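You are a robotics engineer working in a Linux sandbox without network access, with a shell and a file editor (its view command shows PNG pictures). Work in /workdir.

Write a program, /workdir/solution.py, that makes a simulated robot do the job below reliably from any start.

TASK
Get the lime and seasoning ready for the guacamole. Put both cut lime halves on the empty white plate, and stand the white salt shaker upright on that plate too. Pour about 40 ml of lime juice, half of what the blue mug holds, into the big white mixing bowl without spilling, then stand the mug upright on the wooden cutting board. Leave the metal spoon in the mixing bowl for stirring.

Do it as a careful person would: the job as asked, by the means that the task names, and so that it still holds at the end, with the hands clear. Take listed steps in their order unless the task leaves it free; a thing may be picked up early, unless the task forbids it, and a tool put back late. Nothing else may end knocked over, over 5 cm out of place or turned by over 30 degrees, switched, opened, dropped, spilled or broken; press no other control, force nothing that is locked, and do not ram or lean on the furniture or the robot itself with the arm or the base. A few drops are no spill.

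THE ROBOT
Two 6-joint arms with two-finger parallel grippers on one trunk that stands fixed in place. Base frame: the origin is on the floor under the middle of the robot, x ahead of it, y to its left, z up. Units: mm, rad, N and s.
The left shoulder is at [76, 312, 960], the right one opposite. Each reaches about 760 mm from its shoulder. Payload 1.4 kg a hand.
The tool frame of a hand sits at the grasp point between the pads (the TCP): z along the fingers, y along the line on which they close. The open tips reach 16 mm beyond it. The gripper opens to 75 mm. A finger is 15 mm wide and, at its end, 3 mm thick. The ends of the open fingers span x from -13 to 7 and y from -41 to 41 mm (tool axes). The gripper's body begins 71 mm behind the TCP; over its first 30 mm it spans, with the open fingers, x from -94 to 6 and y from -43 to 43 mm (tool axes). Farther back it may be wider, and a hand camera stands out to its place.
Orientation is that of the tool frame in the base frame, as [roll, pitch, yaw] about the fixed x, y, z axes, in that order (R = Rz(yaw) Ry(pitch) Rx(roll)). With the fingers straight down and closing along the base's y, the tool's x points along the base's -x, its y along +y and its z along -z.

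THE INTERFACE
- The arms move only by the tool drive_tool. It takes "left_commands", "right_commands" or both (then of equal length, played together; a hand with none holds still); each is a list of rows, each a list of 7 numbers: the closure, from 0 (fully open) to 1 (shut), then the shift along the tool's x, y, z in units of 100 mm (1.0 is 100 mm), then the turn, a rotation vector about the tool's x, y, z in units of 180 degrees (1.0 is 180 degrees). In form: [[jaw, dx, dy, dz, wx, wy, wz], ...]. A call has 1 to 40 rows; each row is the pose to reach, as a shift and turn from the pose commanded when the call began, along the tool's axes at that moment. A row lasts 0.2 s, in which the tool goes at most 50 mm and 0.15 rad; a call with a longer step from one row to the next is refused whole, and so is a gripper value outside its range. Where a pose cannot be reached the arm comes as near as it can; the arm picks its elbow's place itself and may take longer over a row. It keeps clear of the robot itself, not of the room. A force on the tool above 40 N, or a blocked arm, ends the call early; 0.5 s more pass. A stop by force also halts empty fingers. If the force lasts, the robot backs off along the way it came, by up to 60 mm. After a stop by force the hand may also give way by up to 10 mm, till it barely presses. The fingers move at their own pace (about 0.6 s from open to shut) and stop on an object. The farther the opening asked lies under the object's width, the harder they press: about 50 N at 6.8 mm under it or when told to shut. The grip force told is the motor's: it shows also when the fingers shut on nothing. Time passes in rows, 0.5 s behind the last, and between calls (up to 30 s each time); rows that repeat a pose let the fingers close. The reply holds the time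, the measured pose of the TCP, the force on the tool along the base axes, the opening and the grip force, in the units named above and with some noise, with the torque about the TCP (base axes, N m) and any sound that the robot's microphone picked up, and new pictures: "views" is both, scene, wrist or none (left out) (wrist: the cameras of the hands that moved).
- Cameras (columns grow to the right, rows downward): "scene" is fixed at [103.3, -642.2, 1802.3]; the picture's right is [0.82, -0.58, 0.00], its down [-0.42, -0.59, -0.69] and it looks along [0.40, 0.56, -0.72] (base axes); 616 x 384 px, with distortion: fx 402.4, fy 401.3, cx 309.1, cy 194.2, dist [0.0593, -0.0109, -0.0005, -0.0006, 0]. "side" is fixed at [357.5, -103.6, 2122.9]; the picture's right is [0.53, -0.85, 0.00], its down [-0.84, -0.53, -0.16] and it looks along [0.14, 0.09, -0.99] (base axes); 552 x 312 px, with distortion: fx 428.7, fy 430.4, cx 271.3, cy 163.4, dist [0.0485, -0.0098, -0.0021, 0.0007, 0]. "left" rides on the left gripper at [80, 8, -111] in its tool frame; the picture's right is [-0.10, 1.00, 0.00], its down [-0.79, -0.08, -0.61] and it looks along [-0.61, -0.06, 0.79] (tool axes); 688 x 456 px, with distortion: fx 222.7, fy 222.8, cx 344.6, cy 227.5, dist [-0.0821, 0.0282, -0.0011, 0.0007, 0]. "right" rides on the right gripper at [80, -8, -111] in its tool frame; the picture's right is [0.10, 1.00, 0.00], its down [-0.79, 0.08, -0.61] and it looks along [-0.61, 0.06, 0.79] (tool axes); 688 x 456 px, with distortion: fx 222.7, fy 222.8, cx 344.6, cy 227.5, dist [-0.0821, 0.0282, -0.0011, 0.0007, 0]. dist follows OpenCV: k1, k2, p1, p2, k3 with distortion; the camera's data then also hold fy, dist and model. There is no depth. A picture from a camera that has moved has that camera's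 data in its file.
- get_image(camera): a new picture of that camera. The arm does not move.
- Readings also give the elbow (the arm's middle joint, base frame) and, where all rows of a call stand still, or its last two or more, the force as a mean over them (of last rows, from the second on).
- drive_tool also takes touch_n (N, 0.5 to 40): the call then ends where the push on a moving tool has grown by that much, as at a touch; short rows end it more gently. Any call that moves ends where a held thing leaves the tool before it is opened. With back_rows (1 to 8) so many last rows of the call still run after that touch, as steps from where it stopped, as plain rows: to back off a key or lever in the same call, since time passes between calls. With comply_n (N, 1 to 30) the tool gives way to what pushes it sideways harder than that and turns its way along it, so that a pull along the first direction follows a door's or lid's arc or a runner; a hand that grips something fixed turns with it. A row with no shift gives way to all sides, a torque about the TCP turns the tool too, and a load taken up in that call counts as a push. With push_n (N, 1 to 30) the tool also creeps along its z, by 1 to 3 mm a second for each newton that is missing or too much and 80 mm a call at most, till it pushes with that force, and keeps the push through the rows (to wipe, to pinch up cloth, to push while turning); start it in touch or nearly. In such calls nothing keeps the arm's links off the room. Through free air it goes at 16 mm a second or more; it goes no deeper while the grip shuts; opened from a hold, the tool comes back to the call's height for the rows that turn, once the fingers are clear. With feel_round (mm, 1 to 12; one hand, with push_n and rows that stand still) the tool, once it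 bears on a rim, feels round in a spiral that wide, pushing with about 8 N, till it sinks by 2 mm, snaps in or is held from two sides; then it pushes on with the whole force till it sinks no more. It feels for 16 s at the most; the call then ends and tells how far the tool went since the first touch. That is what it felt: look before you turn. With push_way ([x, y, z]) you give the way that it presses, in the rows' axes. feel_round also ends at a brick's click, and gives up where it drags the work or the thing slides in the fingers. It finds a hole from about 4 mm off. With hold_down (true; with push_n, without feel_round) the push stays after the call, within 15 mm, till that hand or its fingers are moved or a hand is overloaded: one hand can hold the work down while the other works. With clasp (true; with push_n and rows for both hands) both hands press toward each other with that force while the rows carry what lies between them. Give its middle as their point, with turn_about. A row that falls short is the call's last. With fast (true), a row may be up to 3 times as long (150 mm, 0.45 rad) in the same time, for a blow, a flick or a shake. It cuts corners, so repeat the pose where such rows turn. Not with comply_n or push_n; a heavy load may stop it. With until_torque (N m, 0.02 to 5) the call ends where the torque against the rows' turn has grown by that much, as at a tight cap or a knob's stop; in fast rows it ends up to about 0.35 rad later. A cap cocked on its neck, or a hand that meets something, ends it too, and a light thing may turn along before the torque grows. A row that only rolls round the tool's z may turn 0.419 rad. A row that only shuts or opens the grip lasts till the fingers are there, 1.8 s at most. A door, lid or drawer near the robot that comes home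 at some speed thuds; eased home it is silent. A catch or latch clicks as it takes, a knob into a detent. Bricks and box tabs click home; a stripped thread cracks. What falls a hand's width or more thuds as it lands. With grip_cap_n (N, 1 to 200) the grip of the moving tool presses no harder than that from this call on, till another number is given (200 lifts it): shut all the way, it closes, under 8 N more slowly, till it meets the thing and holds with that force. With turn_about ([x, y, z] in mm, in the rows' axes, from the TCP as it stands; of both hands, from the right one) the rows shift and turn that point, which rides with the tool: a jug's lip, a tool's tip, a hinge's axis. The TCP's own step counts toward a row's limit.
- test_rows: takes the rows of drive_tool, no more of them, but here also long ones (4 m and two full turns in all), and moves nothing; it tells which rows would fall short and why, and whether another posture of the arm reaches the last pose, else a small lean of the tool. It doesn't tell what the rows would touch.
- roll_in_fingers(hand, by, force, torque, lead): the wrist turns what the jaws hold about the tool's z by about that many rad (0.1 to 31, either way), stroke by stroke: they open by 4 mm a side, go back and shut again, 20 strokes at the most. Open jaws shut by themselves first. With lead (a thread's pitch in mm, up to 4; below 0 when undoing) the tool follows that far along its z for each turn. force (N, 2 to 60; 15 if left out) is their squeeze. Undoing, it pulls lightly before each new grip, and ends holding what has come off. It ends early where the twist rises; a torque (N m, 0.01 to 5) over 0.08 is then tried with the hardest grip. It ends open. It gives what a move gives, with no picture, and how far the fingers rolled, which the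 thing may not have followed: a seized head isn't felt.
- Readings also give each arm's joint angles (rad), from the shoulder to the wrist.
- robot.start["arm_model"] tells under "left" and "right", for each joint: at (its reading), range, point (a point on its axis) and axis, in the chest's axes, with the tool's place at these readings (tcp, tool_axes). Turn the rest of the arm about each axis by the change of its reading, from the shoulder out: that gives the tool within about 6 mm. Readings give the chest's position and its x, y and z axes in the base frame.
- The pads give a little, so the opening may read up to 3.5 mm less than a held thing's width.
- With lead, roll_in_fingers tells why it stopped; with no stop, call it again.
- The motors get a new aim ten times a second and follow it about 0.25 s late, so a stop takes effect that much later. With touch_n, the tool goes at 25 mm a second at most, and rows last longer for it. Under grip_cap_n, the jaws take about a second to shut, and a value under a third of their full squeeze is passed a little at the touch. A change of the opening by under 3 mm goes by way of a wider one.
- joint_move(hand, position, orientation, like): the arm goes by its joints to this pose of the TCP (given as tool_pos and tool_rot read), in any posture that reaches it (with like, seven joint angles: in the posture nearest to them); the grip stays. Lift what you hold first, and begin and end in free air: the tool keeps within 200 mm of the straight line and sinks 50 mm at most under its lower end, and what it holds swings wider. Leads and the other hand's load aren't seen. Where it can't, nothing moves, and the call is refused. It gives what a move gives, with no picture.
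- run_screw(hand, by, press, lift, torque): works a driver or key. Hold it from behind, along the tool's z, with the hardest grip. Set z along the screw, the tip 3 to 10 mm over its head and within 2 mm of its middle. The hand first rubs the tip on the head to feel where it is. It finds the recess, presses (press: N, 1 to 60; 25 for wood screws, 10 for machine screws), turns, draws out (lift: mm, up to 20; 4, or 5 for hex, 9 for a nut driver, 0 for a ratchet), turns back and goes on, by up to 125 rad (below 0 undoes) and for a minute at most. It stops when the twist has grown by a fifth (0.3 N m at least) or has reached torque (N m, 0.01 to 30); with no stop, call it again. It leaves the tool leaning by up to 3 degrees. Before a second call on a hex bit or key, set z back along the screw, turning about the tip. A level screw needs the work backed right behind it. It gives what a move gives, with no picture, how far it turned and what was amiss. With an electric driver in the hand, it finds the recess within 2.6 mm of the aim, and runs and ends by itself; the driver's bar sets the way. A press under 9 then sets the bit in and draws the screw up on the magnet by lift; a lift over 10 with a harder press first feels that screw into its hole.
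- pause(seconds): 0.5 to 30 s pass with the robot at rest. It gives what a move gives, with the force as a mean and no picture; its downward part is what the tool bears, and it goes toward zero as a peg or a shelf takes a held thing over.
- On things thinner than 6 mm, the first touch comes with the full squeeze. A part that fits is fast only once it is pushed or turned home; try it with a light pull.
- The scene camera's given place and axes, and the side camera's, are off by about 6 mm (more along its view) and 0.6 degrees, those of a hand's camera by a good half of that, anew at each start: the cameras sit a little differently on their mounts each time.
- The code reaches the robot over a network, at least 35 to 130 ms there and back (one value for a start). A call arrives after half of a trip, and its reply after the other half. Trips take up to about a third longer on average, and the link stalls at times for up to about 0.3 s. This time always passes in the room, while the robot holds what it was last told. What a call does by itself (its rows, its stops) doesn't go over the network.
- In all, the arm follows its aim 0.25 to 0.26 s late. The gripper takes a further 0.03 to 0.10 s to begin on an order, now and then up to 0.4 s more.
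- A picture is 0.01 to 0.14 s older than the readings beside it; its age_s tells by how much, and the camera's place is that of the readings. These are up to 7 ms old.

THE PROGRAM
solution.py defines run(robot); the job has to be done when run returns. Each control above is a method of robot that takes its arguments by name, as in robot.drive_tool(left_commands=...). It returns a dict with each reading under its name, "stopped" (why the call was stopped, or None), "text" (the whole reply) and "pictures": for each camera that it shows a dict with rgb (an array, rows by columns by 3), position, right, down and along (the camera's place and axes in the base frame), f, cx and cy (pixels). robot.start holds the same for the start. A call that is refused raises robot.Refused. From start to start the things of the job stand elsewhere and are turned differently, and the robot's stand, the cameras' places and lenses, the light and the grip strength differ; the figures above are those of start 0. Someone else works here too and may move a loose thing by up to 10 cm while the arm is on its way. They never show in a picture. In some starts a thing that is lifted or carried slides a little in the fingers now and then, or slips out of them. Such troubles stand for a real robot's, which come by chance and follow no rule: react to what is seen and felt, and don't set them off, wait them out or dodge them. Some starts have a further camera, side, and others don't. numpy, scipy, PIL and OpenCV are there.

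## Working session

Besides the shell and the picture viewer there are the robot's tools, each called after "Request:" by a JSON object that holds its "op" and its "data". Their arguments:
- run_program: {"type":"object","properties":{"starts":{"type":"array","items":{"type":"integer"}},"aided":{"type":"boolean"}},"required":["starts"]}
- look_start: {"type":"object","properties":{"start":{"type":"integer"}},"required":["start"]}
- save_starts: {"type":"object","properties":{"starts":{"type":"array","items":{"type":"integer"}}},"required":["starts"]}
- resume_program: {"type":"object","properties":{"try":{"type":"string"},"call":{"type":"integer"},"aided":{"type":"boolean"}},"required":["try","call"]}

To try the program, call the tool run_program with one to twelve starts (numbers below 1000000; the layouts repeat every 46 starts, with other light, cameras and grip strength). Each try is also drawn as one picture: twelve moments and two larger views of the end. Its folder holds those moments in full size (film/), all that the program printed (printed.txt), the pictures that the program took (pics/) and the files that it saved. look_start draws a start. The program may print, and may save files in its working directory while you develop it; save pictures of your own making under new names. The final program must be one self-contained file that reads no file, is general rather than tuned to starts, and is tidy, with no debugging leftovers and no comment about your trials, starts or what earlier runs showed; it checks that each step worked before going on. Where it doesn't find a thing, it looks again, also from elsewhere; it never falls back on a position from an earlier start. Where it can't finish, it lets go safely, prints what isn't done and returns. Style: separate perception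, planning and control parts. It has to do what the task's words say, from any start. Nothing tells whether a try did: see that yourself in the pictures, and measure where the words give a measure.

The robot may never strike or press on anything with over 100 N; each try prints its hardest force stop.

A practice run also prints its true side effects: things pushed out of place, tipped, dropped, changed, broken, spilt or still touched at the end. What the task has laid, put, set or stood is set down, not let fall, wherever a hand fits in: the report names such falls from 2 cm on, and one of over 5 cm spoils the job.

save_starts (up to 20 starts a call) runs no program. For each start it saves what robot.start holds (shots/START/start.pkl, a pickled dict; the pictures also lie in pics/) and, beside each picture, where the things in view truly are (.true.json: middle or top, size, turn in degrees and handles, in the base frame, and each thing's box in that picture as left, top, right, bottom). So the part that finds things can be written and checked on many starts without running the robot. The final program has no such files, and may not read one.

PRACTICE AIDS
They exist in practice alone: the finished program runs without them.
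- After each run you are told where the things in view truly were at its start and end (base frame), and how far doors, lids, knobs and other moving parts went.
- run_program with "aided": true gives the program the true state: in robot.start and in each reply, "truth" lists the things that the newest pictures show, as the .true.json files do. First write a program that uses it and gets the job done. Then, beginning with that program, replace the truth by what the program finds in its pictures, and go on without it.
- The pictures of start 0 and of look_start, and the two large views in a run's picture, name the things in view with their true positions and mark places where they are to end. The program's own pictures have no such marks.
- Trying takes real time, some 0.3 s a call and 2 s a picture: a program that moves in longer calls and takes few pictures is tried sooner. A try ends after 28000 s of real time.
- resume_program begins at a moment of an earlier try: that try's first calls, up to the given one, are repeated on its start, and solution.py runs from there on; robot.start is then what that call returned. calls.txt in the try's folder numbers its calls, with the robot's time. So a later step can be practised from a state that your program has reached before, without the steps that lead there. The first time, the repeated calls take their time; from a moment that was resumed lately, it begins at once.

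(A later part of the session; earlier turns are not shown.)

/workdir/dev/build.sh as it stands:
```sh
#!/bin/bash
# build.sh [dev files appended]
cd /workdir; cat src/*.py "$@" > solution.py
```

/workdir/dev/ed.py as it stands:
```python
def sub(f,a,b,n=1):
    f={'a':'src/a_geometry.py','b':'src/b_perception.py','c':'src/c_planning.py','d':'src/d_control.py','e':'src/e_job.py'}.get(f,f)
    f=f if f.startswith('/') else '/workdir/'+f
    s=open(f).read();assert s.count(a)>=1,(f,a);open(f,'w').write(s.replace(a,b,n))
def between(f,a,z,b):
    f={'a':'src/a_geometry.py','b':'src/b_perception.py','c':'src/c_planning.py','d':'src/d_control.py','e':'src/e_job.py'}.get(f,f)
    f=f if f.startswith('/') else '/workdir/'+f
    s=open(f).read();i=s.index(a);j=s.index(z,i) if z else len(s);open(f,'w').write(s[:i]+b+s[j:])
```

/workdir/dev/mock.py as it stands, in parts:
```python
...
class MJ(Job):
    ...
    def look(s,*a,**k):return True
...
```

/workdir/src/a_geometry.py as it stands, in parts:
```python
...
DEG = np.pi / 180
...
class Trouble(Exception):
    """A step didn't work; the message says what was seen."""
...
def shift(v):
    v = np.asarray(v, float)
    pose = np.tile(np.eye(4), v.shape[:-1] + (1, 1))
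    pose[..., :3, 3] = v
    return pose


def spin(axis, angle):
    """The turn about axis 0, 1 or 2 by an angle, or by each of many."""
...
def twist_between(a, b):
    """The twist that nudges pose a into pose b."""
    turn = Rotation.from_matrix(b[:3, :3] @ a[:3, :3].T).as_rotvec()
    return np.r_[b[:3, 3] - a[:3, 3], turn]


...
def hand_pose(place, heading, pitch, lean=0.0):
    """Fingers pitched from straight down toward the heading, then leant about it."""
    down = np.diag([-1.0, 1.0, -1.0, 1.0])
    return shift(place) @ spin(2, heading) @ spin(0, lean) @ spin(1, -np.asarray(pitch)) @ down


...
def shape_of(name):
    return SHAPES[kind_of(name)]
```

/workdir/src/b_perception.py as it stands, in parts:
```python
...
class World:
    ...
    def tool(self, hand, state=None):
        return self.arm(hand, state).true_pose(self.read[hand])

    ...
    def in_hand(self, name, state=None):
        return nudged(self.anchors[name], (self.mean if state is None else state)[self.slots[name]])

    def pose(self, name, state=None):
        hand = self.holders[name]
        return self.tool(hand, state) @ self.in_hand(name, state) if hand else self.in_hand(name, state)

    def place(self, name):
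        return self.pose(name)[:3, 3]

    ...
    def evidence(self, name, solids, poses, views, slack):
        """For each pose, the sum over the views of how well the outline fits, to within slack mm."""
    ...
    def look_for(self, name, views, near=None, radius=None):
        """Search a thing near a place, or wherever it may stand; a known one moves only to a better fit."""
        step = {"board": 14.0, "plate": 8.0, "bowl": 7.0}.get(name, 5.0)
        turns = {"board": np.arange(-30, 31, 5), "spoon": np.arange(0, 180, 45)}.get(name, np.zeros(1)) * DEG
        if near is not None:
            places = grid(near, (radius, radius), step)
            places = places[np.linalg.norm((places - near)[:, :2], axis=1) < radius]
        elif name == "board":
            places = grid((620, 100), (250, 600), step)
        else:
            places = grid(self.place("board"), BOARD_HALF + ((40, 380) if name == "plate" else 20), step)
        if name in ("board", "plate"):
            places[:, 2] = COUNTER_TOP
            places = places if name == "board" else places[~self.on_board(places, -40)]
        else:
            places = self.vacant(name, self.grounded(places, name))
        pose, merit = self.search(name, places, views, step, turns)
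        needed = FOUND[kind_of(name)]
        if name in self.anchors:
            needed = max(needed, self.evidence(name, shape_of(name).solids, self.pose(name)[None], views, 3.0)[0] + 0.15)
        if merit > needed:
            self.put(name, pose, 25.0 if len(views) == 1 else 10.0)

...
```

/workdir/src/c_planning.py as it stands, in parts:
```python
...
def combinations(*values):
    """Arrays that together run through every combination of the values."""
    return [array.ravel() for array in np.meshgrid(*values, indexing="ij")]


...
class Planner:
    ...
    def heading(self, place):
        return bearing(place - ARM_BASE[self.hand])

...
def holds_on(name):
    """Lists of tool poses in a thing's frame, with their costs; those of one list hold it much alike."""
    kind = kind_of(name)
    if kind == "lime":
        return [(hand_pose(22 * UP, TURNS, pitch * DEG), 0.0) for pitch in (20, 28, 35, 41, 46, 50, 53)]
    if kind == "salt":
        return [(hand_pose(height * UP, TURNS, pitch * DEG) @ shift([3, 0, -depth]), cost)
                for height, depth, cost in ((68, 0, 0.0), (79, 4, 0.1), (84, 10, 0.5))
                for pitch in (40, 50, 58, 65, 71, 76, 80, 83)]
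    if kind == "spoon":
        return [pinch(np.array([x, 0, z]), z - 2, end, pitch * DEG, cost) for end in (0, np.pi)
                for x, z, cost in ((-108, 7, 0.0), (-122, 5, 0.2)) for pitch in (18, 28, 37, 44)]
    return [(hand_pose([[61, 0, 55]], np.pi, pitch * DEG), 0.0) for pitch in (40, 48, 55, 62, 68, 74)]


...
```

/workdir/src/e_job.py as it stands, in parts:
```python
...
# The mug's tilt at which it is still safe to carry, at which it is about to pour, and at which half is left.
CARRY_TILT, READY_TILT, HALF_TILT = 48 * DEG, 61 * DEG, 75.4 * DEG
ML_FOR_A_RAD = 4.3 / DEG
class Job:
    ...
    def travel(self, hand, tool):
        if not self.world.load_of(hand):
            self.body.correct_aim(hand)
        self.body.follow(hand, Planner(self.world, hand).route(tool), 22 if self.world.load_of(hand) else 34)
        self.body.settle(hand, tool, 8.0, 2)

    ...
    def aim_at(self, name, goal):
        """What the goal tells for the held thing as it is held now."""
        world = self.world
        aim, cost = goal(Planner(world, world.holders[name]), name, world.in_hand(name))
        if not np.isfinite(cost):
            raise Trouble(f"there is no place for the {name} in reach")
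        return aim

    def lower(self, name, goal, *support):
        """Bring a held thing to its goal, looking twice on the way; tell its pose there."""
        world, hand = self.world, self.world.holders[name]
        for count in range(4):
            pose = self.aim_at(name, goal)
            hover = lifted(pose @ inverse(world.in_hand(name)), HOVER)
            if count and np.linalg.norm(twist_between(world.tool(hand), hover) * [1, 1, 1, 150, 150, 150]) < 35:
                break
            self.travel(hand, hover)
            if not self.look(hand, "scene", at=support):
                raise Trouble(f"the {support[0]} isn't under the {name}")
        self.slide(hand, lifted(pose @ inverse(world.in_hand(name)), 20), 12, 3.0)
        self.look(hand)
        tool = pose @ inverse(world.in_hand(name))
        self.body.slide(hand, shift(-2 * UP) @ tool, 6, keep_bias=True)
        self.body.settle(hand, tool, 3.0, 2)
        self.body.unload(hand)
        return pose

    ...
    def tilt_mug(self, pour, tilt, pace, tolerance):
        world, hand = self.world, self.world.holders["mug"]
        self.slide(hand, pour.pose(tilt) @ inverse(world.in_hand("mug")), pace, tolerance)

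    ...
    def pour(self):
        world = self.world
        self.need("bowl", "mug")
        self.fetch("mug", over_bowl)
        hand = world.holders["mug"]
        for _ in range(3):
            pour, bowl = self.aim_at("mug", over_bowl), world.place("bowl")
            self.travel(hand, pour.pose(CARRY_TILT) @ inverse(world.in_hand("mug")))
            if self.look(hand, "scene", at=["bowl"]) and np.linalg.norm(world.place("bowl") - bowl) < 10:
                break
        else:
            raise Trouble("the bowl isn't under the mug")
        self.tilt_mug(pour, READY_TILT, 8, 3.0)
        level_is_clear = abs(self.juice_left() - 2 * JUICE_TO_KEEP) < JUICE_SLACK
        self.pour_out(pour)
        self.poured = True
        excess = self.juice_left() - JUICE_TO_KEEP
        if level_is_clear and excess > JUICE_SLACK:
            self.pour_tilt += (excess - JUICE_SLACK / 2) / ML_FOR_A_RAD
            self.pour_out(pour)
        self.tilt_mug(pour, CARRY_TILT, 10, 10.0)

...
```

```bash
cd /workdir; cat src/a*.py; cat dev/hook.py; cat dev/mock.py
```

```text
"""Lime halves and salt onto the plate, half the mug's juice and the spoon into the bowl.

Parts: geometry, perception, planning, control, the job. Units are mm, rad and N.
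Poses are 4 x 4 matrices in the base frame. A thing's frame sits in the middle of its foot.
"""
import contextlib
import copy
import itertools
import re
from dataclasses import dataclass
from functools import partial

import cv2
import numpy as np
from scipy.spatial import ConvexHull
from scipy.spatial.distance import cdist
from scipy.spatial.transform import Rotation

# ======================================================================================
# GEOMETRY: poses, the arms' kinematics and the shapes of the hand and of the things
# ======================================================================================

DEG = np.pi / 180
UP = np.array([0.0, 0.0, 1.0])


class Trouble(Exception):
    """A step didn't work; the message says what was seen."""


def unit(v):
    v = np.asarray(v, float)
    return v / np.maximum(np.linalg.norm(v, axis=-1, keepdims=True), 1e-12)


def wrap(angle):
    return (angle + np.pi) % (2 * np.pi) - np.pi


def bearing(v):
    return np.arctan2(v[..., 1], v[..., 0])


def level(angle):
    """The level unit vector with this bearing."""
    angle = np.asarray(angle, float)
    return np.stack([np.cos(angle), np.sin(angle), 0 * angle], -1)


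def shift(v):
    v = np.asarray(v, float)
    pose = np.tile(np.eye(4), v.shape[:-1] + (1, 1))
    pose[..., :3, 3] = v
    return pose


def spin(axis, angle):
    """The turn about axis 0, 1 or 2 by an angle, or by each of many."""
    angle = np.asarray(angle, float)
    i, j = (axis + 1) % 3, (axis + 2) % 3
    pose = np.tile(np.eye(4), angle.shape + (1, 1))
    pose[..., i, i] = pose[..., j, j] = np.cos(angle)
    pose[..., j, i] = np.sin(angle)
    pose[..., i, j] = -np.sin(angle)
    return pose


def nudged(pose, twist):
    """The pose shifted by twist[:3] and turned about its own origin by twist[3:]."""
    out = pose.copy()
    out[..., :3, :3] = cv2.Rodrigues(np.array(twist[3:], float))[0] @ pose[..., :3, :3]
    out[..., :3, 3] += twist[:3]
    return out


def twist_between(a, b):
    """The twist that nudges pose a into pose b."""
    turn = Rotation.from_matrix(b[:3, :3] @ a[:3, :3].T).as_rotvec()
    return np.r_[b[:3, 3] - a[:3, 3], turn]


def inverse(pose):
    return np.linalg.inv(pose)


def carry(pose, points):
    """Points of a frame, in the frame that its pose (or each of many) is given in."""
    return np.asarray(points, float) @ np.swapaxes(pose[..., :3, :3], -1, -2) + pose[..., None, :3, 3]


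def tilt_of(pose):
    return np.arccos(np.clip(pose[..., 2, 2], -1, 1))


def hand_pose(place, heading, pitch, lean=0.0):
    """Fingers pitched from straight down toward the heading, then leant about it."""
    down = np.diag([-1.0, 1.0, -1.0, 1.0])
    return shift(place) @ spin(2, heading) @ spin(0, lean) @ spin(1, -np.asarray(pitch)) @ down


# ---- the arms ------------------------------------------------------------------------

HANDS = ("left", "right")
MIRROR = {"left": -1.0, "right": 1.0}
ARM_BASE = {"left": np.array([60.0, 300.0, 960.0]), "right": np.array([60.0, -300.0, 960.0])}
SHOULDER, UPPER_ARM, WRIST = 20.0, 264.0, 74.0
FOREARM = np.array([245.0, 0.0, 60.0])
FLANGE_TO_TOOL = np.array([[0, 0, 1, 166.3], [0, 1, 0, 0], [-1, 0, 0, -44.0], [0, 0, 0, 1]])
JOINT_LOW = np.array([-2.583, -1.536, 0.035, -1.536, 0.035, -2.059])
JOINT_HIGH = np.array([3.019, 2.059, 3.054, 1.536, 3.107, 2.059])
STIFFNESS = np.array([80, 80, 80, 10, 10, 10]) * 1e3
FULL_OPENING = 75.0


def arm_frames(hand, q):
    """Frames of upper arm, forearm, wrist and tool at the joint angles q[..., 6]."""
    q, side = np.asarray(q, float), MIRROR[hand]
    upper = shift(ARM_BASE[hand]) @ spin(2, side * q[..., 0]) @ shift([SHOULDER, 0, 0]) @ spin(1, q[..., 1])
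    fore = upper @ shift([0, 0, UPPER_ARM]) @ spin(1, q[..., 2] - np.pi / 2)
    wrist = fore @ shift(FOREARM) @ spin(1, q[..., 3])
    flange = wrist @ shift([WRIST, 0, 0]) @ spin(2, side * (np.pi / 2 - q[..., 4])) @ spin(0, side * q[..., 5])
    return upper, fore, wrist, flange @ FLANGE_TO_TOOL


def arm_angles(hand, tool):
    """Joint angles for a tool pose (or many), and the mm of reach that are left over."""
    side = MIRROR[hand]
    flange = tool @ inverse(FLANGE_TO_TOOL)
    centre, along, top = flange[..., :3, 3] - ARM_BASE[hand], flange[..., :3, 0], flange[..., :3, 2]
    heading = bearing(centre)
    ahead, across = level(heading), level(heading + np.pi / 2)
    rise = np.arctan2(along[..., 2], np.sum(along * ahead, -1))
    out = np.sum(centre * ahead, -1) - SHOULDER - WRIST * np.cos(rise)
    high = centre[..., 2] - WRIST * np.sin(rise)
    span, fore, crook = np.hypot(out, high), np.linalg.norm(FOREARM), np.arctan2(FOREARM[2], FOREARM[0])
    bend = np.arccos(np.clip((span**2 - UPPER_ARM**2 - fore**2) / (2 * UPPER_ARM * fore), -1, 1))
    lift = np.arctan2(high, out) + np.arctan2(fore * np.sin(bend), UPPER_ARM + fore * np.cos(bend))
    axis = UP * np.cos(rise)[..., None] - ahead * np.sin(rise)[..., None]
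    swing = np.arcsin(np.clip(np.sum(along * across, -1), -1, 1))
    roll = np.arctan2(np.sum(top * np.cross(along, axis), -1), np.sum(top * axis, -1))
    q = [side * heading, np.pi / 2 - lift, bend + crook, lift - bend - crook - rise,
         np.pi / 2 - side * swing, side * roll]
    return np.stack(q, -1), UPPER_ARM + fore - span


def arm_give(hand, q, centre):
    """How far the joints give way for each newton of weight at this point of the tool frame."""
    heights = carry(arm_frames(hand, q[..., None, :] + 1e-4 * np.eye(7, 6))[3], [centre])[..., 0, 2]
    return (heights[..., :6] - heights[..., 6:]) / 1e-4 / STIFFNESS


class Arm:
    """An arm as it truly stands: with its joints' offsets, its base's error and some play."""

    def __init__(self, hand, errors, play):
        self.hand, self.offsets, self.play = hand, errors[:6], play
        self.base = nudged(shift(ARM_BASE[hand]), errors[6:]) @ shift(-ARM_BASE[hand])

    def true_angles(self, read_pose):
        return arm_angles(self.hand, read_pose)[0] + self.offsets

    def true_pose(self, read_pose):
        return self.frames(self.true_angles(read_pose))[3]

    def read_pose(self, angles):
        """The pose that the robot would read at true angles, kept within the joints' ranges."""
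        return arm_frames(self.hand, np.clip(angles - self.offsets, JOINT_LOW + 0.01, JOINT_HIGH - 0.01))[3]

    def frames(self, angles):
        *links, tool = (self.base @ frame for frame in arm_frames(self.hand, angles))
        return (*links, nudged(tool, self.play))

    def solve(self, tool):
        """The true angles for tool poses, and the least slack (mm or degrees) to the arm's limits."""
        angles, reach = arm_angles(self.hand, inverse(self.base) @ nudged(tool, -self.play))
        return angles, np.minimum(reach, self.slack(angles))

    def slack(self, angles):
        low, high = JOINT_LOW + np.maximum(self.offsets, 0), JOINT_HIGH + np.minimum(self.offsets, 0)
        return np.minimum(angles - low, high - angles).min(-1) / DEG


def beads(start, end, radius, gap=None):
    """Spheres (x, y, z, radius) along a line."""
    count = int(np.ceil(np.linalg.norm(np.subtract(end, start)) / (gap or radius))) + 1
    return np.c_[np.linspace(start, end, count), np.full(count, radius)]


def ring(radius, height, bead, count):
    return np.c_[radius * level(np.arange(count) * 2 * np.pi / count) + height * UP, np.full(count, bead)]


LINK_SPHERES = (
    beads((0, 0, 40), (0, 0, UPPER_ARM), 45.0, 56),
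    beads((0, 0, 50), FOREARM, 42.0, 50),
    np.array([[40, 0, 0, 42], [WRIST, 0, 0, 38], [WRIST, 0, 50, 38], [35, 0, 50, 36.0]]),
)


def hand_spheres(hand, opening):
    """The hand as spheres in the tool frame: those of body and camera, and those of the fingers."""
    y = -8 * MIRROR[hand]
    body = [beads((-44, 0, -166), (-44, 0, -110), 33.0), beads((72, y, -125), (-15, 0, -145), 6.0, 14),
            np.array([[87.0, y, -120.0, 17.0]])]
    body += [beads((x, -32, -84), (x, 32, -84), 18.0, 22) for x in (-8, -44, -80)]
    fingers = [beads((4.3, 1.6, 14.4), (-2.5, 1.6, 14.4), 1.7, 4), beads((3.5, 2.5, 7), (2, 4.3, -13), 3.2, 7),
               beads((-9, 2.5, 5), (-32, 6, -30), 4.5, 11), beads((-1, 8, -27), (-5, 14, -58), 9.0, 16),
               beads((-45, 9, -48), (-80, 11, -66), 11.0, 20)]
    fingers = np.vstack(fingers) + [0, opening / 2, 0, 0]
    return np.vstack(body), np.vstack([fingers, fingers * [1, -1, 1, 1]])


def placed(pose, spheres):
    """Spheres of a frame, carried to its pose (or each of many)."""
    centres = carry(pose, spheres[:, :3])
    return np.concatenate([centres, np.broadcast_to(spheres[:, 3:], centres.shape[:-1] + (1,))], -1)


def arm_spheres(hand, frames, opening):
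    """An arm at these frames as spheres: those of links, body and camera, and those of the fingers."""
    body, fingers = hand_spheres(hand, opening)
    parts = [placed(frame, spheres) for frame, spheres in zip(frames, LINK_SPHERES + (body,))]
    return np.concatenate(parts, -2), placed(frames[3], fingers)


class Solid:
    """A convex body that tells its outline as seen from an eye."""

    def __init__(self, points):
        hull = ConvexHull(points)
        face, k = np.nonzero(hull.neighbors > np.arange(len(hull.neighbors))[:, None])
        self.planes = hull.equations
        self.edge_faces = np.c_[face, hull.neighbors[face, k]]
        self.edges = hull.points[np.c_[hull.simplices[face, (k + 1) % 3], hull.simplices[face, (k + 2) % 3]]]
        self.middle = hull.points[hull.vertices].mean(0)
        self.corners = hull.points[hull.vertices]

    def outline(self, eye, gap):
        """Outline points in their order, gap rad apart as seen, and their outward normals."""
        front = self.planes[:, :3] @ eye + self.planes[:, 3] > 0
        edges = self.edges[front[self.edge_faces[:, 0]] != front[self.edge_faces[:, 1]]]
        if not len(edges):
            return np.zeros((0, 3)), np.zeros((0, 3))
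        cuts = np.ceil(np.linalg.norm(edges[:, 1] - edges[:, 0], axis=1) / 2).astype(int)
        edge = np.repeat(np.arange(len(edges)), cuts)
        step = (edges[edge, 1] - edges[edge, 0]) / cuts[edge, None]
        points = edges[edge, 0] + step * (np.arange(len(edge)) - (np.cumsum(cuts) - cuts)[edge] + 0.5)[:, None]
        rays = points - eye
        normals = np.cross(rays, step)
        seen_length = np.linalg.norm(normals, axis=1) / np.sum(rays**2, 1)
        normals = unit(normals * np.sign(np.sum((points - self.middle) * normals, 1))[:, None])
        sight = unit(self.middle - eye)
        across = unit(np.cross(sight, [0.3, 0.5, 0.8]))
        order = np.argsort(np.arctan2(rays @ across, rays @ np.cross(sight, across)))
        way = np.cumsum(seen_length[order])
        keep = order[np.unique(np.searchsorted(way, np.arange(min(gap, way[-1]) / 2, way[-1], gap)))]
        return points[keep], normals[keep]


def lathe(profile):
    return Solid(np.vstack([ring(radius, height, 0, 40)[:, :3] for radius, height in profile]))


def block(*spans):
    return Solid(np.array(list(itertools.product(*spans)), float))


FINGER = np.array([(6, 0, 16), (6, 3, 16), (-4, 0, 16), (-4, 3, 16), (-50, 0, -48), (-50, 20, -48),
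                   (6, 0, -71), (6, 28, -57), (-90, 0, -71), (-90, 22, -71)], float)
FINGER_SOLIDS = {side: Solid(FINGER * [1, side, 1]) for side in (-1, 1)}
PALM_SOLIDS = (block((-94, 8), (-50, 50), (-101, -63)), block((-78, -10), (-32, 32), (-200, -101)))
FINGER_EDGES = (((6, 3.1, 16), (6, 8.6, -13)), ((6, 8.6, -13), (6, 25, -52)), ((-3.6, 0, 16), (-36.6, 0, -30)))

# ---- the things ----------------------------------------------------------------------

COUNTER_TOP, BOARD_THICKNESS, PLATE_FLOOR = 915.0, 20.0, 6.0
BOARD_TOP = COUNTER_TOP + BOARD_THICKNESS
BOARD_HALF = np.array([188.5, 257.5])
MUG_HEIGHT, MUG_WALL, MUG_FLOOR = 95.0, 37.0, 5.0
BOWL_HEIGHT, BOWL_RADIUS, BOWL_FLOOR = 96.0, 109.0, 6.0


@dataclass
class Shape:
    colour: str  # the colour map in which it stands out
    solids: tuple  # its convex parts, for outlines; the first one is the easiest to find
    walls: tuple = ()  # (r0, z0, r1, z1, half thickness), turned about its z, for clearance
    knobs: np.ndarray = None  # spheres for the parts that aren't round
    spheres: np.ndarray = None  # all of it as spheres, for carrying
    round: bool = True  # whether it looks the same from all sides
    weight: float = 0.0
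    centre: tuple = (0, 0, 0)  # of its weight


def slab(side_view, half_width):
    """A flat part, given by (x, z) points, that is as wide as given at each of them."""
    halves = np.broadcast_to(half_width, len(side_view))
    return Solid(np.array([(x, s * w, z) for (x, z), w in zip(side_view, halves) for s in (-1, 1)], float))


HANDLE_LINE = [(42, 78), (52, 82), (63, 78), (70, 68), (72.5, 55), (70, 43), (62, 31), (52, 22), (42, 18)]
HANDLE_RIDGE = [(34, 80), (44, 84), (53, 86), (64, 82), (72, 73), (77, 58), (75, 44), (67, 30), (55, 19), (34, 12)]
MUG_HANDLE = np.array([(x, 0, z, 6.5) for x, z in HANDLE_LINE])
MUG_EAR = slab(HANDLE_LINE + HANDLE_RIDGE, [7] * len(HANDLE_LINE) + [2] * len(HANDLE_RIDGE))
SPOON_END = -157.0
SPOON_HEAD = Solid(np.vstack([ring(1, 0, 0, 24)[:, :3] * [rx, ry, 0] + z * UP
                              for rx, ry, z in ((8, 5, 0), (22, 14, 5), (31, 19.5, 12))]))
SPOON_STEM = slab([(SPOON_END, 0.5), (SPOON_END, 3), (-145, 1.5), (-145, 4), (-120, 4), (-120, 6.5),
                   (-45, 14), (-45, 17)], [2.5, 2.5, 5.5, 5.5, 5.7, 5.7, 2.7, 2.7])
SPOON_SPHERES = np.vstack([beads((-154, 0, 3), (-45, 0, 15), 3.0, 8), [(-35, 0, 13, 3), (0, 0, 8, 8)],
                           beads((-18, 9, 10), (20, 9, 10), 6.0, 10), beads((-18, -9, 10), (20, -9, 10), 6.0, 10),
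                           [(25, 0, 10, 5)]])
SHAPES = {
    "board": Shape("wood", (block(BOARD_HALF[0] * np.array([-1, 1]), BOARD_HALF[1] * np.array([-1, 1]),
                                  (0, BOARD_THICKNESS)),), round=False),
    "bowl": Shape("white", (lathe([(55, 0), (74, 4.5), (83.6, 19.3), (95, 38), (100.5, 48.4), (104.6, 63.8),
                                   (109.1, 95.5), (107.9, 96.5)]),),
                  walls=((0, 3, 68, 3, 3), (68, 4, 92, 38, 4), (92, 38, 102, 64, 4), (102, 64, 107, 93, 3))),
    "plate": Shape("white", (lathe([(52.5, 0), (99.2, 19.5), (97.4, 21.1)]),),
                   walls=((62, 4.5, 98, 18, 3),)),
    "mug": Shape("blue", (lathe([(34.6, 0), (37.5, 3.3), (39.2, 93.9), (38, 95.8)]), MUG_EAR),
                 walls=((0, 3, 35, 3, 3), (35.5, 3, 37, 93, 2.2)), knobs=MUG_HANDLE, round=False,
                 spheres=np.vstack([ring(32, 6, 6, 16), ring(27, 35, 12, 10), ring(27, 62, 12, 10),
                                    ring(34, 90, 5, 18), MUG_HANDLE]), weight=3.5, centre=(2, 0, 40)),
    "salt": Shape("white", (lathe([(16, 0), (19.9, 2.1), (20.2, 84.3), (15.2, 90), (10, 90.4)]),),
                  walls=((0, 20, 0, 71, 20), (16, 4, 16, 86, 4)),
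                  spheres=np.vstack([beads((0, 0, 20), (0, 0, 71), 20.0), ring(16, 4, 4, 8)]),
                  weight=1.2, centre=(0, 0, 45)),
    "lime": Shape("green", (lathe([(7.4, 0), (15.9, 5.6), (21.3, 12.1), (23.5, 22.2), (24.5, 27.6)]),),
                  walls=((0, 14, 10, 14, 13), (0, 24, 22, 24, 3.5)),
                  spheres=np.vstack([[(0, 0, 14, 14)], ring(18, 20, 7, 10)]), weight=0.3, centre=(0, 0, 17)),
    "spoon": Shape("metal", (SPOON_HEAD, SPOON_STEM), knobs=SPOON_SPHERES, spheres=SPOON_SPHERES, round=False,
                   weight=0.3, centre=(-50, 0, 10)),
}
FOOTPRINT = {"bowl": 75.0, "mug": 39.0, "salt": 20.0, "lime": 24.0, "spoon": 15.0}
LIMES = ("first lime", "second lime")
THINGS = ("board", "bowl", "mug", "plate", *LIMES, "salt", "spoon")


def within_mug(points):
    """Whether points, given in the mug's frame, are in its hollow."""
    height = points[..., 2]
    return (np.hypot(points[..., 0], points[..., 1]) < 34 + height / 63) & (height > MUG_FLOOR) & (height < MUG_HEIGHT)


def kind_of(name):
    return name.split()[-1]


def shape_of(name):
    return SHAPES[kind_of(name)]


# ---------------------------------------------------------------- dev hook
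import pickle, time, traceback, copy
np.set_printoptions(precision=1, suppress=True, linewidth=200)
LOG = open('log.txt', 'w')
def log(*a): print(*a, file=LOG, flush=True)
def _wrap(cls, name, before=None, after=None):
    old = getattr(cls, name)
    def new(self, *a, **k):
        if before: before(self, *a, **k)
        r = old(self, *a, **k)
        if after: after(self, r, *a, **k)
        return r
    setattr(cls, name, new)
JL = open('joints.pkl', 'wb')
COUNT = dict(calls=0, pics=0)
def _draw(w, v, k=1):
    im = np.ascontiguousarray(np.uint8(np.clip(v.rgb[..., ::-1], 0, 255)))
    z = np.zeros((6, len(w.mean)))
    for m in w.thing_marks(v, {n: z for n in list(w.anchors) + ['camera']}):
        px, st = v.trace(m.points, m.normals); sc = np.linalg.norm(st, axis=1)
        miss, step = v.find_edges(m.colour, px, unit(st), np.clip(2 * sc, 3, 7))
        for a, o, s, c in zip(px, miss, step, sc):
            im[int(a[1] + .5), int(a[0] + .5)] = (255, 0, 255) if s < .1 else (0, 255, 0) if abs(o) < max(1.5, 1.8 * c) else (0, 0, 255)
    return im
def _pic(self, v, camera):
    COUNT['pics'] += 1; COUNT['calls'] += 1; v.n = COUNT['calls']
def _abs_before(w, v):
    v.before = {h: w.tool(h) for h in HANDS}
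    pickle.dump((w.__dict__, v.name, v.raw), open(f'w{v.n:03d}.pkl', 'wb')) if not getattr(v, 'saved', 0) else 0
    v.saved = 1
def _abs(w, fits, v):
    d = twist_between(v.before[v.name], w.tool(v.name)) if v.name in HANDS else np.zeros(6)
    log(f"  see {v.n} {v.name} dtool {d[:3]} {d[3:] / DEG}", ' '.join(f"{n[:3]}:{a:.2f}/{b:.2f}" for n, (a, b) in fits.items()))
    for n, h in w.holders.items():
        if h: log(f"    held {n} foot {w.place(n)} tilt {tilt_of(w.pose(n)) / DEG:.1f} moved {w.mean[w.slots[n]][:3]} {w.mean[w.slots[n]][3:] / DEG}")
    cv2.imwrite(f'v{v.n:03d}.jpg', _draw(w, v), [1, 93])
def _view(v, r, name, picture): v.raw = picture
def _note(b, r, reply):
    COUNT['reply'] = reply
    if 'truth' in reply and reply['truth']: COUNT['truth'] = reply['truth']
def _send(b, r, h, poses, **k):
    R = COUNT['reply']; t = b.world.tool(h)
    pickle.dump((COUNT['calls'], h, poses, b.world.read[h], R[h + '_joint angles'], b.world.load_of(h), R[h + '_force']), JL); JL.flush()
    log(f"    call {COUNT['calls']} t={R['t']} {h[0]} rows {len(poses)} at {t[:3, 3]} p{np.arccos(-t[2, 2]) / DEG:.0f} lead {(b.aim[h] - b.world.read[h])[:3, 3]} F {R[h + '_force']} w {R[h + '_width']} g {R[h + '_gripper_force']}", k or '')
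class _Robot:
    def __init__(s, r): s.r = r; s.start = r.start; s.Refused = r.Refused
    def get_image(s, **k): return s.r.get_image(**k)
    def __getattr__(s, n):
        def f(**k):
            r = getattr(s.r, n)(**k); COUNT['calls'] += 1
            extra = [l for l in r['text'].split('\n') if l.strip() and not l.startswith(('t:', 'left_', 'right_', 'chest', 'truth')) and 'joints allow' not in l and not (l.startswith('Done') and len(l) < 40)]
            extra = [l for l in extra if not l.startswith('stops so far')]
            if r['stopped'] or extra: log('    !!', r['stopped'], ' | '.join(extra)[:400])
            return r
        return f
_wrap(View, '__init__', None, _view); _wrap(Body, 'picture', None, _pic); _wrap(World, 'absorb', _abs_before, _abs); _wrap(Body, 'note', None, _note); _wrap(Body, 'send', None, _send)
_wrap(Body, 'settle', None, lambda b, r, h, g, *a, **k: log(f"   settled {twist_between(b.world.tool(h), g)[:3]}"))
_wrap(World, 'search', None, lambda w, r, n, *a, **k: log(f"  search {n} {r[0][:3, 3]} yaw {bearing(r[0][:3, 0]) / DEG:.0f} merit {r[1]:.2f}"))
for _n in ('take', 'set_down', 'let_go', 'park', 'survey', 'pour', 'recover', 'lay_spoon', 'hang_spoon'):
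    if hasattr(Job, _n): _wrap(Job, _n, (lambda n: lambda j, *a, **k: log(n.upper(), *[x for x in a if isinstance(x, str)], f"cpu {time.process_time():.0f}"))(_n))
def dump(j):
    w = j.world
    for n in w.anchors: log('  world', n, w.place(n), f"yaw {bearing(w.pose(n)[:3, 0]) / DEG:.0f} tilt {tilt_of(w.pose(n)) / DEG:.0f}")
    for h in HANDS: log('  arm', h, w.mean[w.slots[h + ' arm']] / np.r_[[DEG] * 6, 1, 1, 1, [DEG] * 3], 'mount', w.mean[w.slots[h]][:3])

def tr(name):
    return [{k: v for k, v in t.items() if k not in ('box', 'handles', 'name', 'size')} for t in COUNT.get('truth', []) if t.get('name') == name][:1]
_wrap(Body, 'wait', None, lambda b, r, s: log('   WAIT tilt', f"{tilt_of(b.world.pose('mug')) / DEG:.2f}", tr('mug'), tr('mixing bowl')))
_wrap(Job, 'stand_mug', None, lambda j, r: log('   MUG', tr('mug'), tr('mixing bowl')))
_wrap(Job, 'review', None, lambda j, r: dump(j))
_wrap(Job, 'get_ready', None, lambda j, r: dump(j))
_wrap(World, 'spoon_in_bowl', None, lambda w, r, v: log(f'   SPOONLINE {r:.2f}'))
_wrap(World, 'juice', None, lambda w, r, v: log(f'   JUICE {r[0]:.0f} fit {r[1]:.2f} {v.name}'))
_pm = plan_move
def plan_move(w, n, g):
    m = _pm(w, n, g); log(f'PLAN {n} {m.hand} cost {m.cost:.2f}', 'stop' if m.goal is not g else ''); return m
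_print = print
def print(*a, **k):
    if k: return _print(*a, **k)
    log('##', *a); _print(*a)
_run = run
def run(robot):
    try: _run(_Robot(robot))
    except Exception:
        log(traceback.format_exc()); _print(traceback.format_exc()[-400:])
exec(open('/workdir/dev/lib.py').read())
import traceback,os
MOUNT={h:inverse(rpose(start(0),h))@camera_pose(start(0)['pictures'][h]) for h in HANDS}
def desc(h,t):
    z=t[:3,2];return f"{h[0]} p{np.arccos(-z[2])/DEG:.0f} h{wrap(bearing(t[:3,1])-np.pi/2-bearing(t[:3,3]-ARM_BASE[h]))/DEG:.0f}"
N=[0];LAST=[0];_pm=plan_move
def plan_move(*a):
    LAST[0]=_pm(*a);return LAST[0]
class MB(Body):
    def __init__(s,w):
        s.world=w;w.mounts=MOUNT
        for h in HANDS:w.note_arm(h,PARKED[h],75.)
        s.weight=dict.fromkeys(HANDS,0.);s.cameras=['scene'];w.scene_eye=np.array(start(N[0])['pictures']['scene']['position'])
    def follow(s,h,path,pace,keep_bias=False):s.world.note_arm(h,s.world.arm(h).read_pose(path[-1]),s.world.opening[h])
    def weigh(s,h):pass
    def correct_aim(s,h):pass
    def wait(s,t):pass
    def picture(s,c):pass
    def settle(s,*a):pass
    def open(s,h,o):s.world.opening[h]=o
    def squeeze(s,h,f):s.world.opening[h]={14:48,40:40,60:13,30:11}[f] if not s.world.load_of(h) else 11;return s.world.opening[h]
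class MJ(Job):
    def __init__(s,n):
        Job.__init__.__globals__['Body']=lambda r,w:MB(w)
        N[0]=n;Job.__init__(s,None);s.out=[];s.views=[None]*3
        for h in HANDS:s.world.mean[s.world.slots[h+' arm'][3]]=float(os.environ.get('OFF',0))*DEG;s.world.note_arm(h,s.world.arm(h).read_pose(s.world.arm(h).solve(PARKED[h])[0]),75.)
        for k,p in truth(n).items():s.world.put(k,p,1.)
    def look(s,*a,**k):return True
    def take(s,n,h):
        m=LAST[0];s.out.append(f"{n[:3]}{'' if m.goal.__name__!='<lambda>' else '*'} {m.cost:.1f} {desc(m.hand,m.tool)}");Job.take(s,n,h)
    def pour_out(s,p):
        h=s.world.holders['mug'];t=p.pose(75*DEG)@inverse(s.world.in_hand('mug'));pl=Planner(s.world,h);s.out[-1]+=f" POUR sw{pl.arm.solve(t)[0][4]/DEG-90:.0f} droop{np.log(pl.droop_cost(t[None],'mug',s.world.in_hand('mug'))[0])*1.2+13.5:.1f} cam{wrap(p.way-bearing(s.world.scene_eye-p.lip))/DEG:.0f}"
    def lower(s,n,*a):
        p=Job.lower(s,n,*a);h=s.world.holders[n];s.out[-1]+=' > '+desc(h,s.world.tool(h))+(f' s{np.arcsin(-p[2,0])/DEG:.0f} roll{s.world.angles(h)[5]/DEG:.0f}' if n=='spoon' else '');return p
World.spoon_in_bowl=lambda w,v:1.
print0=print
def print(*a,**k):
    if not str(a[0]).startswith('juice'):print0(*a,**k)
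World.juice=lambda w,v:(40. ,1.)
if __name__=='__main__':
  for n in eval(sys.argv[1]):
    j=MJ(n);w=j.world;t0=time.process_time()
    steps=[(lambda k=k:j.put_on_plate(k)) for k in sorted(LIMES,key=lambda k:w.place(k)[0])+['salt']]+[j.pour,j.stand_mug,j.lay_spoon,lambda:[j.park(h) for h in HANDS]]
    if len(sys.argv)>2:
        for k,o in zip(LIMES+('salt',),([43,0,6],[-20,38,6],[-10,-20,6])):
            if not (k=='salt' and sys.argv[2]=='salt'):w.put(k,shift(w.place('plate')+o),1.)
        steps={'mug':steps[3:],'salt':steps[2:3],'pour':steps[3:5]}[sys.argv[2]]
    for st in steps:
        try:st()
        except Trouble as e:
            j.out.append('!!'+str(e)+' @'+'/'.join(f.name for f in traceback.extract_tb(e.__traceback__)[1:]))
            for h in HANDS:
                if w.load_of(h):w.forget(w.load_of(h))
                w.note_arm(h,PARKED[h],75.)
    print(n,f'{time.process_time()-t0:.0f}s',' | '.join(j.out),flush=True)
```

```bash
cd /workdir; sed -n 300,332p src/b*.py; cat dev/x7.py | head -60; cat dev/ed.py
```

```text
                       for side, solid in FINGER_SOLIDS.items() if hand == view.name]
            if hand != view.name:
                spheres += list(self.spheres(hand))
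        view.cover(solids, spheres)

    def stands_out(self, view, colour, points):
        """Whether these points have a background against which their colour shows: metal needs the wood."""
        if colour != "metal":
            return True
        rays = points - view.eye
        return self.on_board(view.eye + rays * (BOARD_TOP - view.eye[2]) / np.minimum(rays[..., 2:], -1e-6), 6)

    def thing_marks(self, view, slopes):
        marks = []
        for name in self.anchors:
            shape, pose = shape_of(name), self.pose(name)
            parts, count = [], 1e-9
            for solid in shape.solids:
                points, normals = view.outline(solid, pose, 8 if name == "board" else 3)
                distance = np.linalg.norm(carry(pose, [solid.middle]) - view.eye)
                distance += {"board": 2e4, "plate": 1e4}.get(name, 0)
                keep = view.shows_edge(*view.trace(points, normals), distance, shape.colour)
                parts.append(np.c_[points, normals][keep & self.stands_out(view, shape.colour, points)])
                count += len(points)
            parts = np.vstack(parts)
            if len(parts) >= 5:
                points, normals = np.hsplit(parts[::1 + len(parts) // 100], 2)
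                motion = motion_of(points, pose, slopes[name]) - motion_of(points, view.pose, slopes["camera"])
                marks.append(Marks(name, shape.colour, points, normals, len(parts) / count, motion))
        return marks

    def finger_marks(self, view, slopes):
        tool, points, normals = self.tool(view.name), [], []

def _exp(robot):
    j = Job(robot); w, b = j.world, j.body
    j.get_ready(); hand = plan_move(w, 'mug', over_bowl).hand
    def corner(pitch, x, z): return hand_pose([x, 0, z], np.pi, pitch * DEG) @ shift([4, 0, -16])
    V = [('B40', corner(40, 39.5, 42)), ('B45', corner(45, 39.5, 44)), ('B50', corner(50, 39.5, 46)), ('B55', corner(55, 39.5, 50)), ('E45', corner(45, 39.5, 54))]
    for tag, hold in V:
        j.look(*b.cameras, at=['mug'])
        if not j.approach('mug', hand, w.pose('mug') @ hold): log('X moved'); continue
        width = b.squeeze(hand, 60); tool = w.tool(hand); pose = w.pose('mug'); h0 = inverse(tool) @ pose
        w.put_in_hand('mug', hand, h0); b.weight[hand] = 3.5
        b.slide(hand, shift(30 * UP) @ tool, 10); b.weigh(hand); out = []
        def note(k):
            j.look(hand); j.look(hand, *b.cameras); M = inverse(h0) @ w.in_hand('mug'); t = twist_between(np.eye(4), M)
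            out.append(f"{k} w{w.opening[hand]} {carry(M, [[2, 0, 40]])[0] - [2, 0, 40]} {t[3:] / DEG}")
        note('lift'); b.squeeze(hand, 22); note('weak')
        b.slide(hand, shift(90 * UP) @ tool, 14); t0 = w.tool(hand)
        mug = w.pose('mug'); mid = mug @ shift([0, 0, 50]); side = 1 if hand == 'right' else -1
        b.slide(hand, mid @ spin(0, side * 55 * DEG) @ inverse(mid) @ t0, 14); note('roll')
        b.slide(hand, t0, 14); note('back')
        log('X', tag, ' | '.join(out))
        tool = pose @ inverse(w.in_hand('mug'))
        j.slide(hand, shift(20 * UP) @ tool, 10, 3.0); b.slide(hand, shift(-1 * UP) @ tool, 6, keep_bias=True); b.settle(hand, tool, 3.0); b.unload(hand)
        w.put('mug', pose, 6.0); j.withdraw(hand, 40)
_run = _exp
def sub(f,a,b,n=1):
    f={'a':'src/a_geometry.py','b':'src/b_perception.py','c':'src/c_planning.py','d':'src/d_control.py','e':'src/e_job.py'}.get(f,f)
    f=f if f.startswith('/') else '/workdir/'+f
    s=open(f).read();assert s.count(a)>=1,(f,a);open(f,'w').write(s.replace(a,b,n))
def between(f,a,z,b):
    f={'a':'src/a_geometry.py','b':'src/b_perception.py','c':'src/c_planning.py','d':'src/d_control.py','e':'src/e_job.py'}.get(f,f)
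    f=f if f.startswith('/') else '/workdir/'+f
    s=open(f).read();i=s.index(a);j=s.index(z,i) if z else len(s);open(f,'w').write(s[:i]+b+s[j:])
```

```bash
cd /workdir/dev && python - <<'E'
from ed import *
sub('c','''    return [(hand_pose([[61, 0, 55]], np.pi, pitch * DEG), 0.0) for pitch in (40, 48, 55, 62, 68, 74)]
''','''    return [(hand_pose([[39.5, 0, height]], np.pi, pitch * DEG) @ shift([4, 0, -16]), cost)
            for pitch, height, cost in ((40, 42, 0.0), (50, 46, 0.15), (55, 50, 0.4))]
''')
sub('e','75.4 * DEG','75.7 * DEG')
E
cd /workdir; export OMP_NUM_THREADS=1 OPENBLAS_NUM_THREADS=1; dev/build.sh; head -20 dev/lib.py; (python dev/mock.py "range(0,23)" pour > /tmp/m1.txt &  python dev/mock.py "range(23,46)" pour > /tmp/m2.txt; wait); cat /tmp/m1.txt /tmp/m2.txt | cut -c1-190
```

```text
import glob,pickle,json,time,sys
for f in sorted(glob.glob('/workdir/src/*.py')):exec(compile(open(f).read(),f,'exec'))
sys.path.insert(0,'/workdir/dev')
from mont import mont
np.set_printoptions(precision=1,suppress=True,linewidth=200)
def start(s): return pickle.load(open(f'/workdir/shots/{s}/start.pkl','rb'))
def rpose(r,h):
    p=shift(r[h+'_tool_pos']);p[:3,:3]=Rotation.from_euler('xyz',r[h+'_tool_rot']).as_matrix();return p
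def true_things(L):
    K={'cutting board':'board','mixing bowl':'bowl','side plate':'plate','salt shaker':'salt','mug':'mug','lime half':'lime','spoon':'spoon'};T={}
    L=sorted({(t['name'],tuple(t['centre'])):t for t in L if 'centre' in t and t['name'] in K}.items())
    for _,t in L:
        k=K[t['name']];yaw=float(t['yaw'])*DEG;p=np.r_[np.array(t['centre'][:2],float),t['foot_top_z'][0]]
        if k=='lime':k=LIMES[LIMES[0] in T]
        if k=='mug':p=p-19*level(yaw)
        if k=='spoon':p=p+63*level(yaw)
        if k=='board':yaw=1*DEG
        T[k]=shift(p)@spin(2,yaw if k in('mug','spoon','board') else 0)
    if 'board' not in T and 'bowl' in T:T['board']=shift(T['bowl'][:3,3]+[-86,-30,-20])@spin(2,DEG)
    return T
0 6s mug* 1.2 r p40 h-29 > r p40 h24 | mug 1.2 l p55 h-16 POUR sw17 droop7.5 cam-3 > l p55 h1
1 7s mug* 1.6 l p55 h-59 > l p55 h41 | mug 0.7 l p50 h-49 POUR sw23 droop7.2 cam-8 > l p50 h2
2 7s mug 1.6 l p55 h-64 POUR sw17 droop7.5 cam8 > l p55 h1
3 7s mug 1.3 l p55 h-39 POUR sw17 droop7.5 cam2 > l p55 h1
4 5s mug* 1.0 l p40 h43 > l p40 h-25 | mug 0.9 l p50 h52 POUR sw-22 droop7.3 cam-1 > l p50 h-1
5 2s mug 1.1 r p55 h-32 POUR sw-15 droop7.6 cam57 > r p55 h-0
6 1s mug 1.2 l p55 h-4 POUR sw17 droop7.5 cam-1 > l p55 h1
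7 6s mug* 1.1 l p40 h18 > l p40 h-16 | mug 1.1 r p55 h33 POUR sw-15 droop7.6 cam66 > r p55 h-0
8 2s mug 1.0 r p55 h-37 POUR sw-15 droop7.6 cam33 > r p55 h-0
9 12s mug* 1.7 l p40 h46 > l p40 h-38 | mug* 1.1 l p40 h29 > l p40 h-38 | mug 1.0 l p50 h61 POUR sw-21 droop7.3 cam-14 > l p50 h-3
10 2s mug 0.9 l p50 h36 POUR sw-21 droop7.3 cam-37 > l p50 h-3
11 9s mug* 2.6 l p55 h44 > l p55 h-43 | mug 1.9 l p55 h56 POUR sw28 droop7.0 cam-9 > l p55 h2
12 7s mug 1.3 l p55 h-46 POUR sw-15 droop7.6 cam-29 > l p55 h1
13 5s mug 1.4 l p55 h-51 POUR sw-15 droop7.6 cam-40 > l p55 h1
14 13s mug* 1.2 r p40 h-22 > r p40 h20 | mug 1.2 l p55 h-28 POUR sw17 droop7.5 cam-12 > l p55 h1
15 8s mug* 0.5 l p40 h32 > l p40 h-29 | mug 0.5 l p40 h30 POUR sw21 droop7.1 cam-1 > l p40 h-3
16 2s mug 1.1 r p55 h37 POUR sw-15 droop7.6 cam60 > r p55 h-0
17 1s mug 1.2 r p55 h54 POUR sw-15 droop7.6 cam44 > r p55 h-0
18 7s mug* 0.5 l p40 h-45 > l p40 h32 | mug 0.5 l p40 h-36 POUR sw21 droop7.1 cam-11 > l p40 h2
19 6s mug* 1.1 l p40 h9 > l p40 h-14 | mug 1.0 r p55 h41 POUR sw17 droop7.5 cam8 > r p55 h-0
20 8s mug* 2.0 l p50 h-30 > l p50 h28 | mug 1.7 r p55 h-38 POUR sw-27 droop7.0 cam68 > r p55 h-2
21 2s mug 1.1 r p55 h48 POUR sw-15 droop7.6 cam35 > r p55 h-0
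22 2s mug 0.7 l p40 h-56 POUR sw-8 droop7.5 cam-38 > l p40 h2
23 1s mug 0.6 l p40 h-47 POUR sw21 droop7.1 cam-11 > l p40 h4
24 6s mug* 0.7 l p40 h-26 > l p40 h30 | mug 0.7 l p50 h-29 POUR sw-8 droop7.7 cam-36 > l p50 h2
25 8s mug* 1.9 r p55 h57 > r p55 h-47 | mug 1.1 r p55 h51 POUR sw-15 droop7.6 cam34 > r p55 h-0
26 2s mug 0.9 l p40 h69 POUR sw-22 droop7.0 cam17 > l p40 h-3
27 5s mug* 0.5 l p40 h20 > l p40 h-27 | mug 0.6 l p40 h25 POUR sw-21 droop7.1 cam-31 > l p40 h-3
28 8s mug* 1.0 r p40 h29 > r p40 h-30 | mug 1.0 r p55 h21 POUR sw17 droop7.5 cam18 > r p55 h-0
29 2s mug 1.1 r p55 h43 POUR sw-15 droop7.6 cam62 > r p55 h-0
30 7s mug* 1.2 l p40 h24 > l p40 h-43 | mug 1.1 r p55 h48 POUR sw17 droop7.5 cam2 > r p55 h-0
31 9s mug 1.4 l p55 h-56 POUR sw-15 droop7.6 cam-20 > l p55 h1
32 8s mug* 2.5 l p55 h27 > l p55 h-29 | mug 1.9 l p55 h47 POUR sw28 droop7.0 cam-1 > l p55 h2
33 7s mug* 1.0 r p40 h15 > r p40 h-30 | mug 1.0 r p55 h21 POUR sw17 droop7.5 cam9 > r p55 h-0
34 2s mug 0.7 l p50 h-40 POUR sw-8 droop7.7 cam-20 > l p50 h2
35 1s mug 0.6 l p50 h8 POUR sw22 droop7.2 cam-14 > l p50 h-3
36 2s mug 0.5 l p40 h4 POUR sw21 droop7.1 cam-13 > l p40 h2
37 2s mug 0.6 l p50 h-6 POUR sw-9 droop7.7 cam-48 > l p50 h4
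38 2s mug 1.0 r p55 h-18 POUR sw17 droop7.5 cam33 > r p55 h-0
39 6s mug* 0.7 l p40 h24 > l p40 h-25 | mug 0.7 l p50 h18 POUR sw23 droop7.2 cam-20 > l p50 h2
40 2s mug 0.9 l p40 h-68 POUR sw22 droop7.0 cam-9 > l p40 h3
41 5s mug* 0.9 l p40 h51 > l p40 h-30 | mug 0.8 l p50 h46 POUR sw-8 droop7.7 cam-28 > l p50 h2
42 13s mug* 1.3 l p40 h-38 > l p40 h23 | mug 1.3 l p55 h-46 POUR sw17 droop7.5 cam9 > l p55 h1
43 7s mug* 0.5 l p40 h28 > l p40 h-29 | mug 0.6 l p40 h30 POUR sw5 droop7.6 cam-30 > l p40 h-3
44 8s mug* 1.0 l p40 h42 > l p40 h-25 | mug 0.9 l p50 h52 POUR sw-21 droop7.3 cam-42 > l p50 h-3
45 1s mug 0.8 l p50 h-14 POUR sw23 droop7.2 cam2 > l p50 h-3
```

```bash
cd /workdir/dev && python - <<'E'
from ed import *
sub('a','''def inverse(pose):''','''def mismatch(a, b):
    """How far apart two poses are, in mm; a turn counts by the way of a point that is 150 mm off."""
    return np.linalg.norm(twist_between(a, b) * np.repeat([1, 150], 3))


def inverse(pose):''')
sub('e','''            if count and np.linalg.norm(twist_between(world.tool(hand), hover) * [1, 1, 1, 150, 150, 150]) < 35:
''','''            if count and mismatch(world.tool(hand), hover) < 35:
''')
between('e','''        for _ in range(3):
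            pour, bowl = self.aim_at("mug", over_bowl), world.place("bowl")''','''        self.tilt_mug(pour, READY_TILT, 8, 3.0)''','''        for _ in range(3):
            pour, bowl, hold = self.aim_at("mug", over_bowl), world.pose("bowl"), world.in_hand("mug")
            self.travel(hand, pour.pose(CARRY_TILT) @ inverse(hold))
            seen = self.look(hand, "scene", at=["bowl", "mug"])
            if seen and mismatch(bowl, world.pose("bowl")) < 10 and mismatch(hold, world.in_hand("mug")) < 25:
                break
        else:
            raise Trouble("the mug doesn't come to rest over the bowl")
''')
sub('b','''            needed = max(needed, self.evidence(name, shape_of(name).solids, self.pose(name)[None], views, 3.0)[0] + 0.15)
''','''            present = self.evidence(name, shape_of(name).solids, self.pose(name)[None], views, 3.0)[0]
            needed = max(needed, present + 0.15)
''')
E
cd /workdir; export OMP_NUM_THREADS=1 OPENBLAS_NUM_THREADS=1; (OFF=6 python dev/mock.py "range(0,23)" pour > /tmp/m1.txt &  OFF=6 python dev/mock.py "range(23,46)" pour > /tmp/m2.txt; wait); cat /tmp/m1.txt /tmp/m2.txt | grep -E '!!|mug\*? [3-9]|mug\* .*mug\*|Error' | cut -c1-220; dev/build.sh dev/hook.py; python -c "import solution"; rm -f log.txt joints.pkl; awk 'length>120' src/*.py; grep -h '^X' runs/021/log.txt | cut -c1-260
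```

```text
9 23s mug* 2.5 l p40 h46 > l p40 h-38 | mug* 1.9 l p40 h29 > l p40 h-38 | mug 1.8 l p55 h61 POUR sw-41 droop12.1 cam-34 > l p55 h-38
11 10s mug* 3.7 l p55 h44 > l p55 h-43 | mug 2.9 l p55 h56 POUR sw28 droop13.0 cam-9 > l p55 h-32
20 7s mug* 3.3 l p50 h-30 > l p50 h40 | mug 2.9 r p55 h-26 POUR sw-27 droop13.0 cam68 > r p55 h-43
32 6s mug* 3.7 l p55 h27 > l p55 h-36 | mug 2.9 l p55 h39 POUR sw28 droop13.0 cam-1 > l p55 h-32
                                               np.arange(30, 94, 7) * DEG, np.arange(-135, 136, 9) * DEG, (-40, -25, -10, 5))grep: runs/021/log.txt: No such file or directory
```

```bash
cd /workdir/dev && python - <<'E'
from ed import *
between('c','''    heading, pitch, roll, along = combinations(''','''    poses = hand_pose([0, 0, 0], heading, pitch) @ spin(2, roll) @ in_hand''','''    heading, pitch, roll, along = combinations(
        planner.heading(floor) + np.arange(-45, 46, 15) * DEG, np.arange(30, 94, 7) * DEG,
        np.arange(-135, 136, 9) * DEG, (-40, -25, -10, 5))
''')
E
cd /workdir; dev/build.sh dev/hook.py; python -c "import solution"; rm -f log.txt joints.pkl; awk 'length>120' src/*.py; ls runs/021 runs/018 | head -30
```

```text
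ls: cannot access 'runs/021': No such file or directory
ls: cannot access 'runs/018': No such file or directory
```

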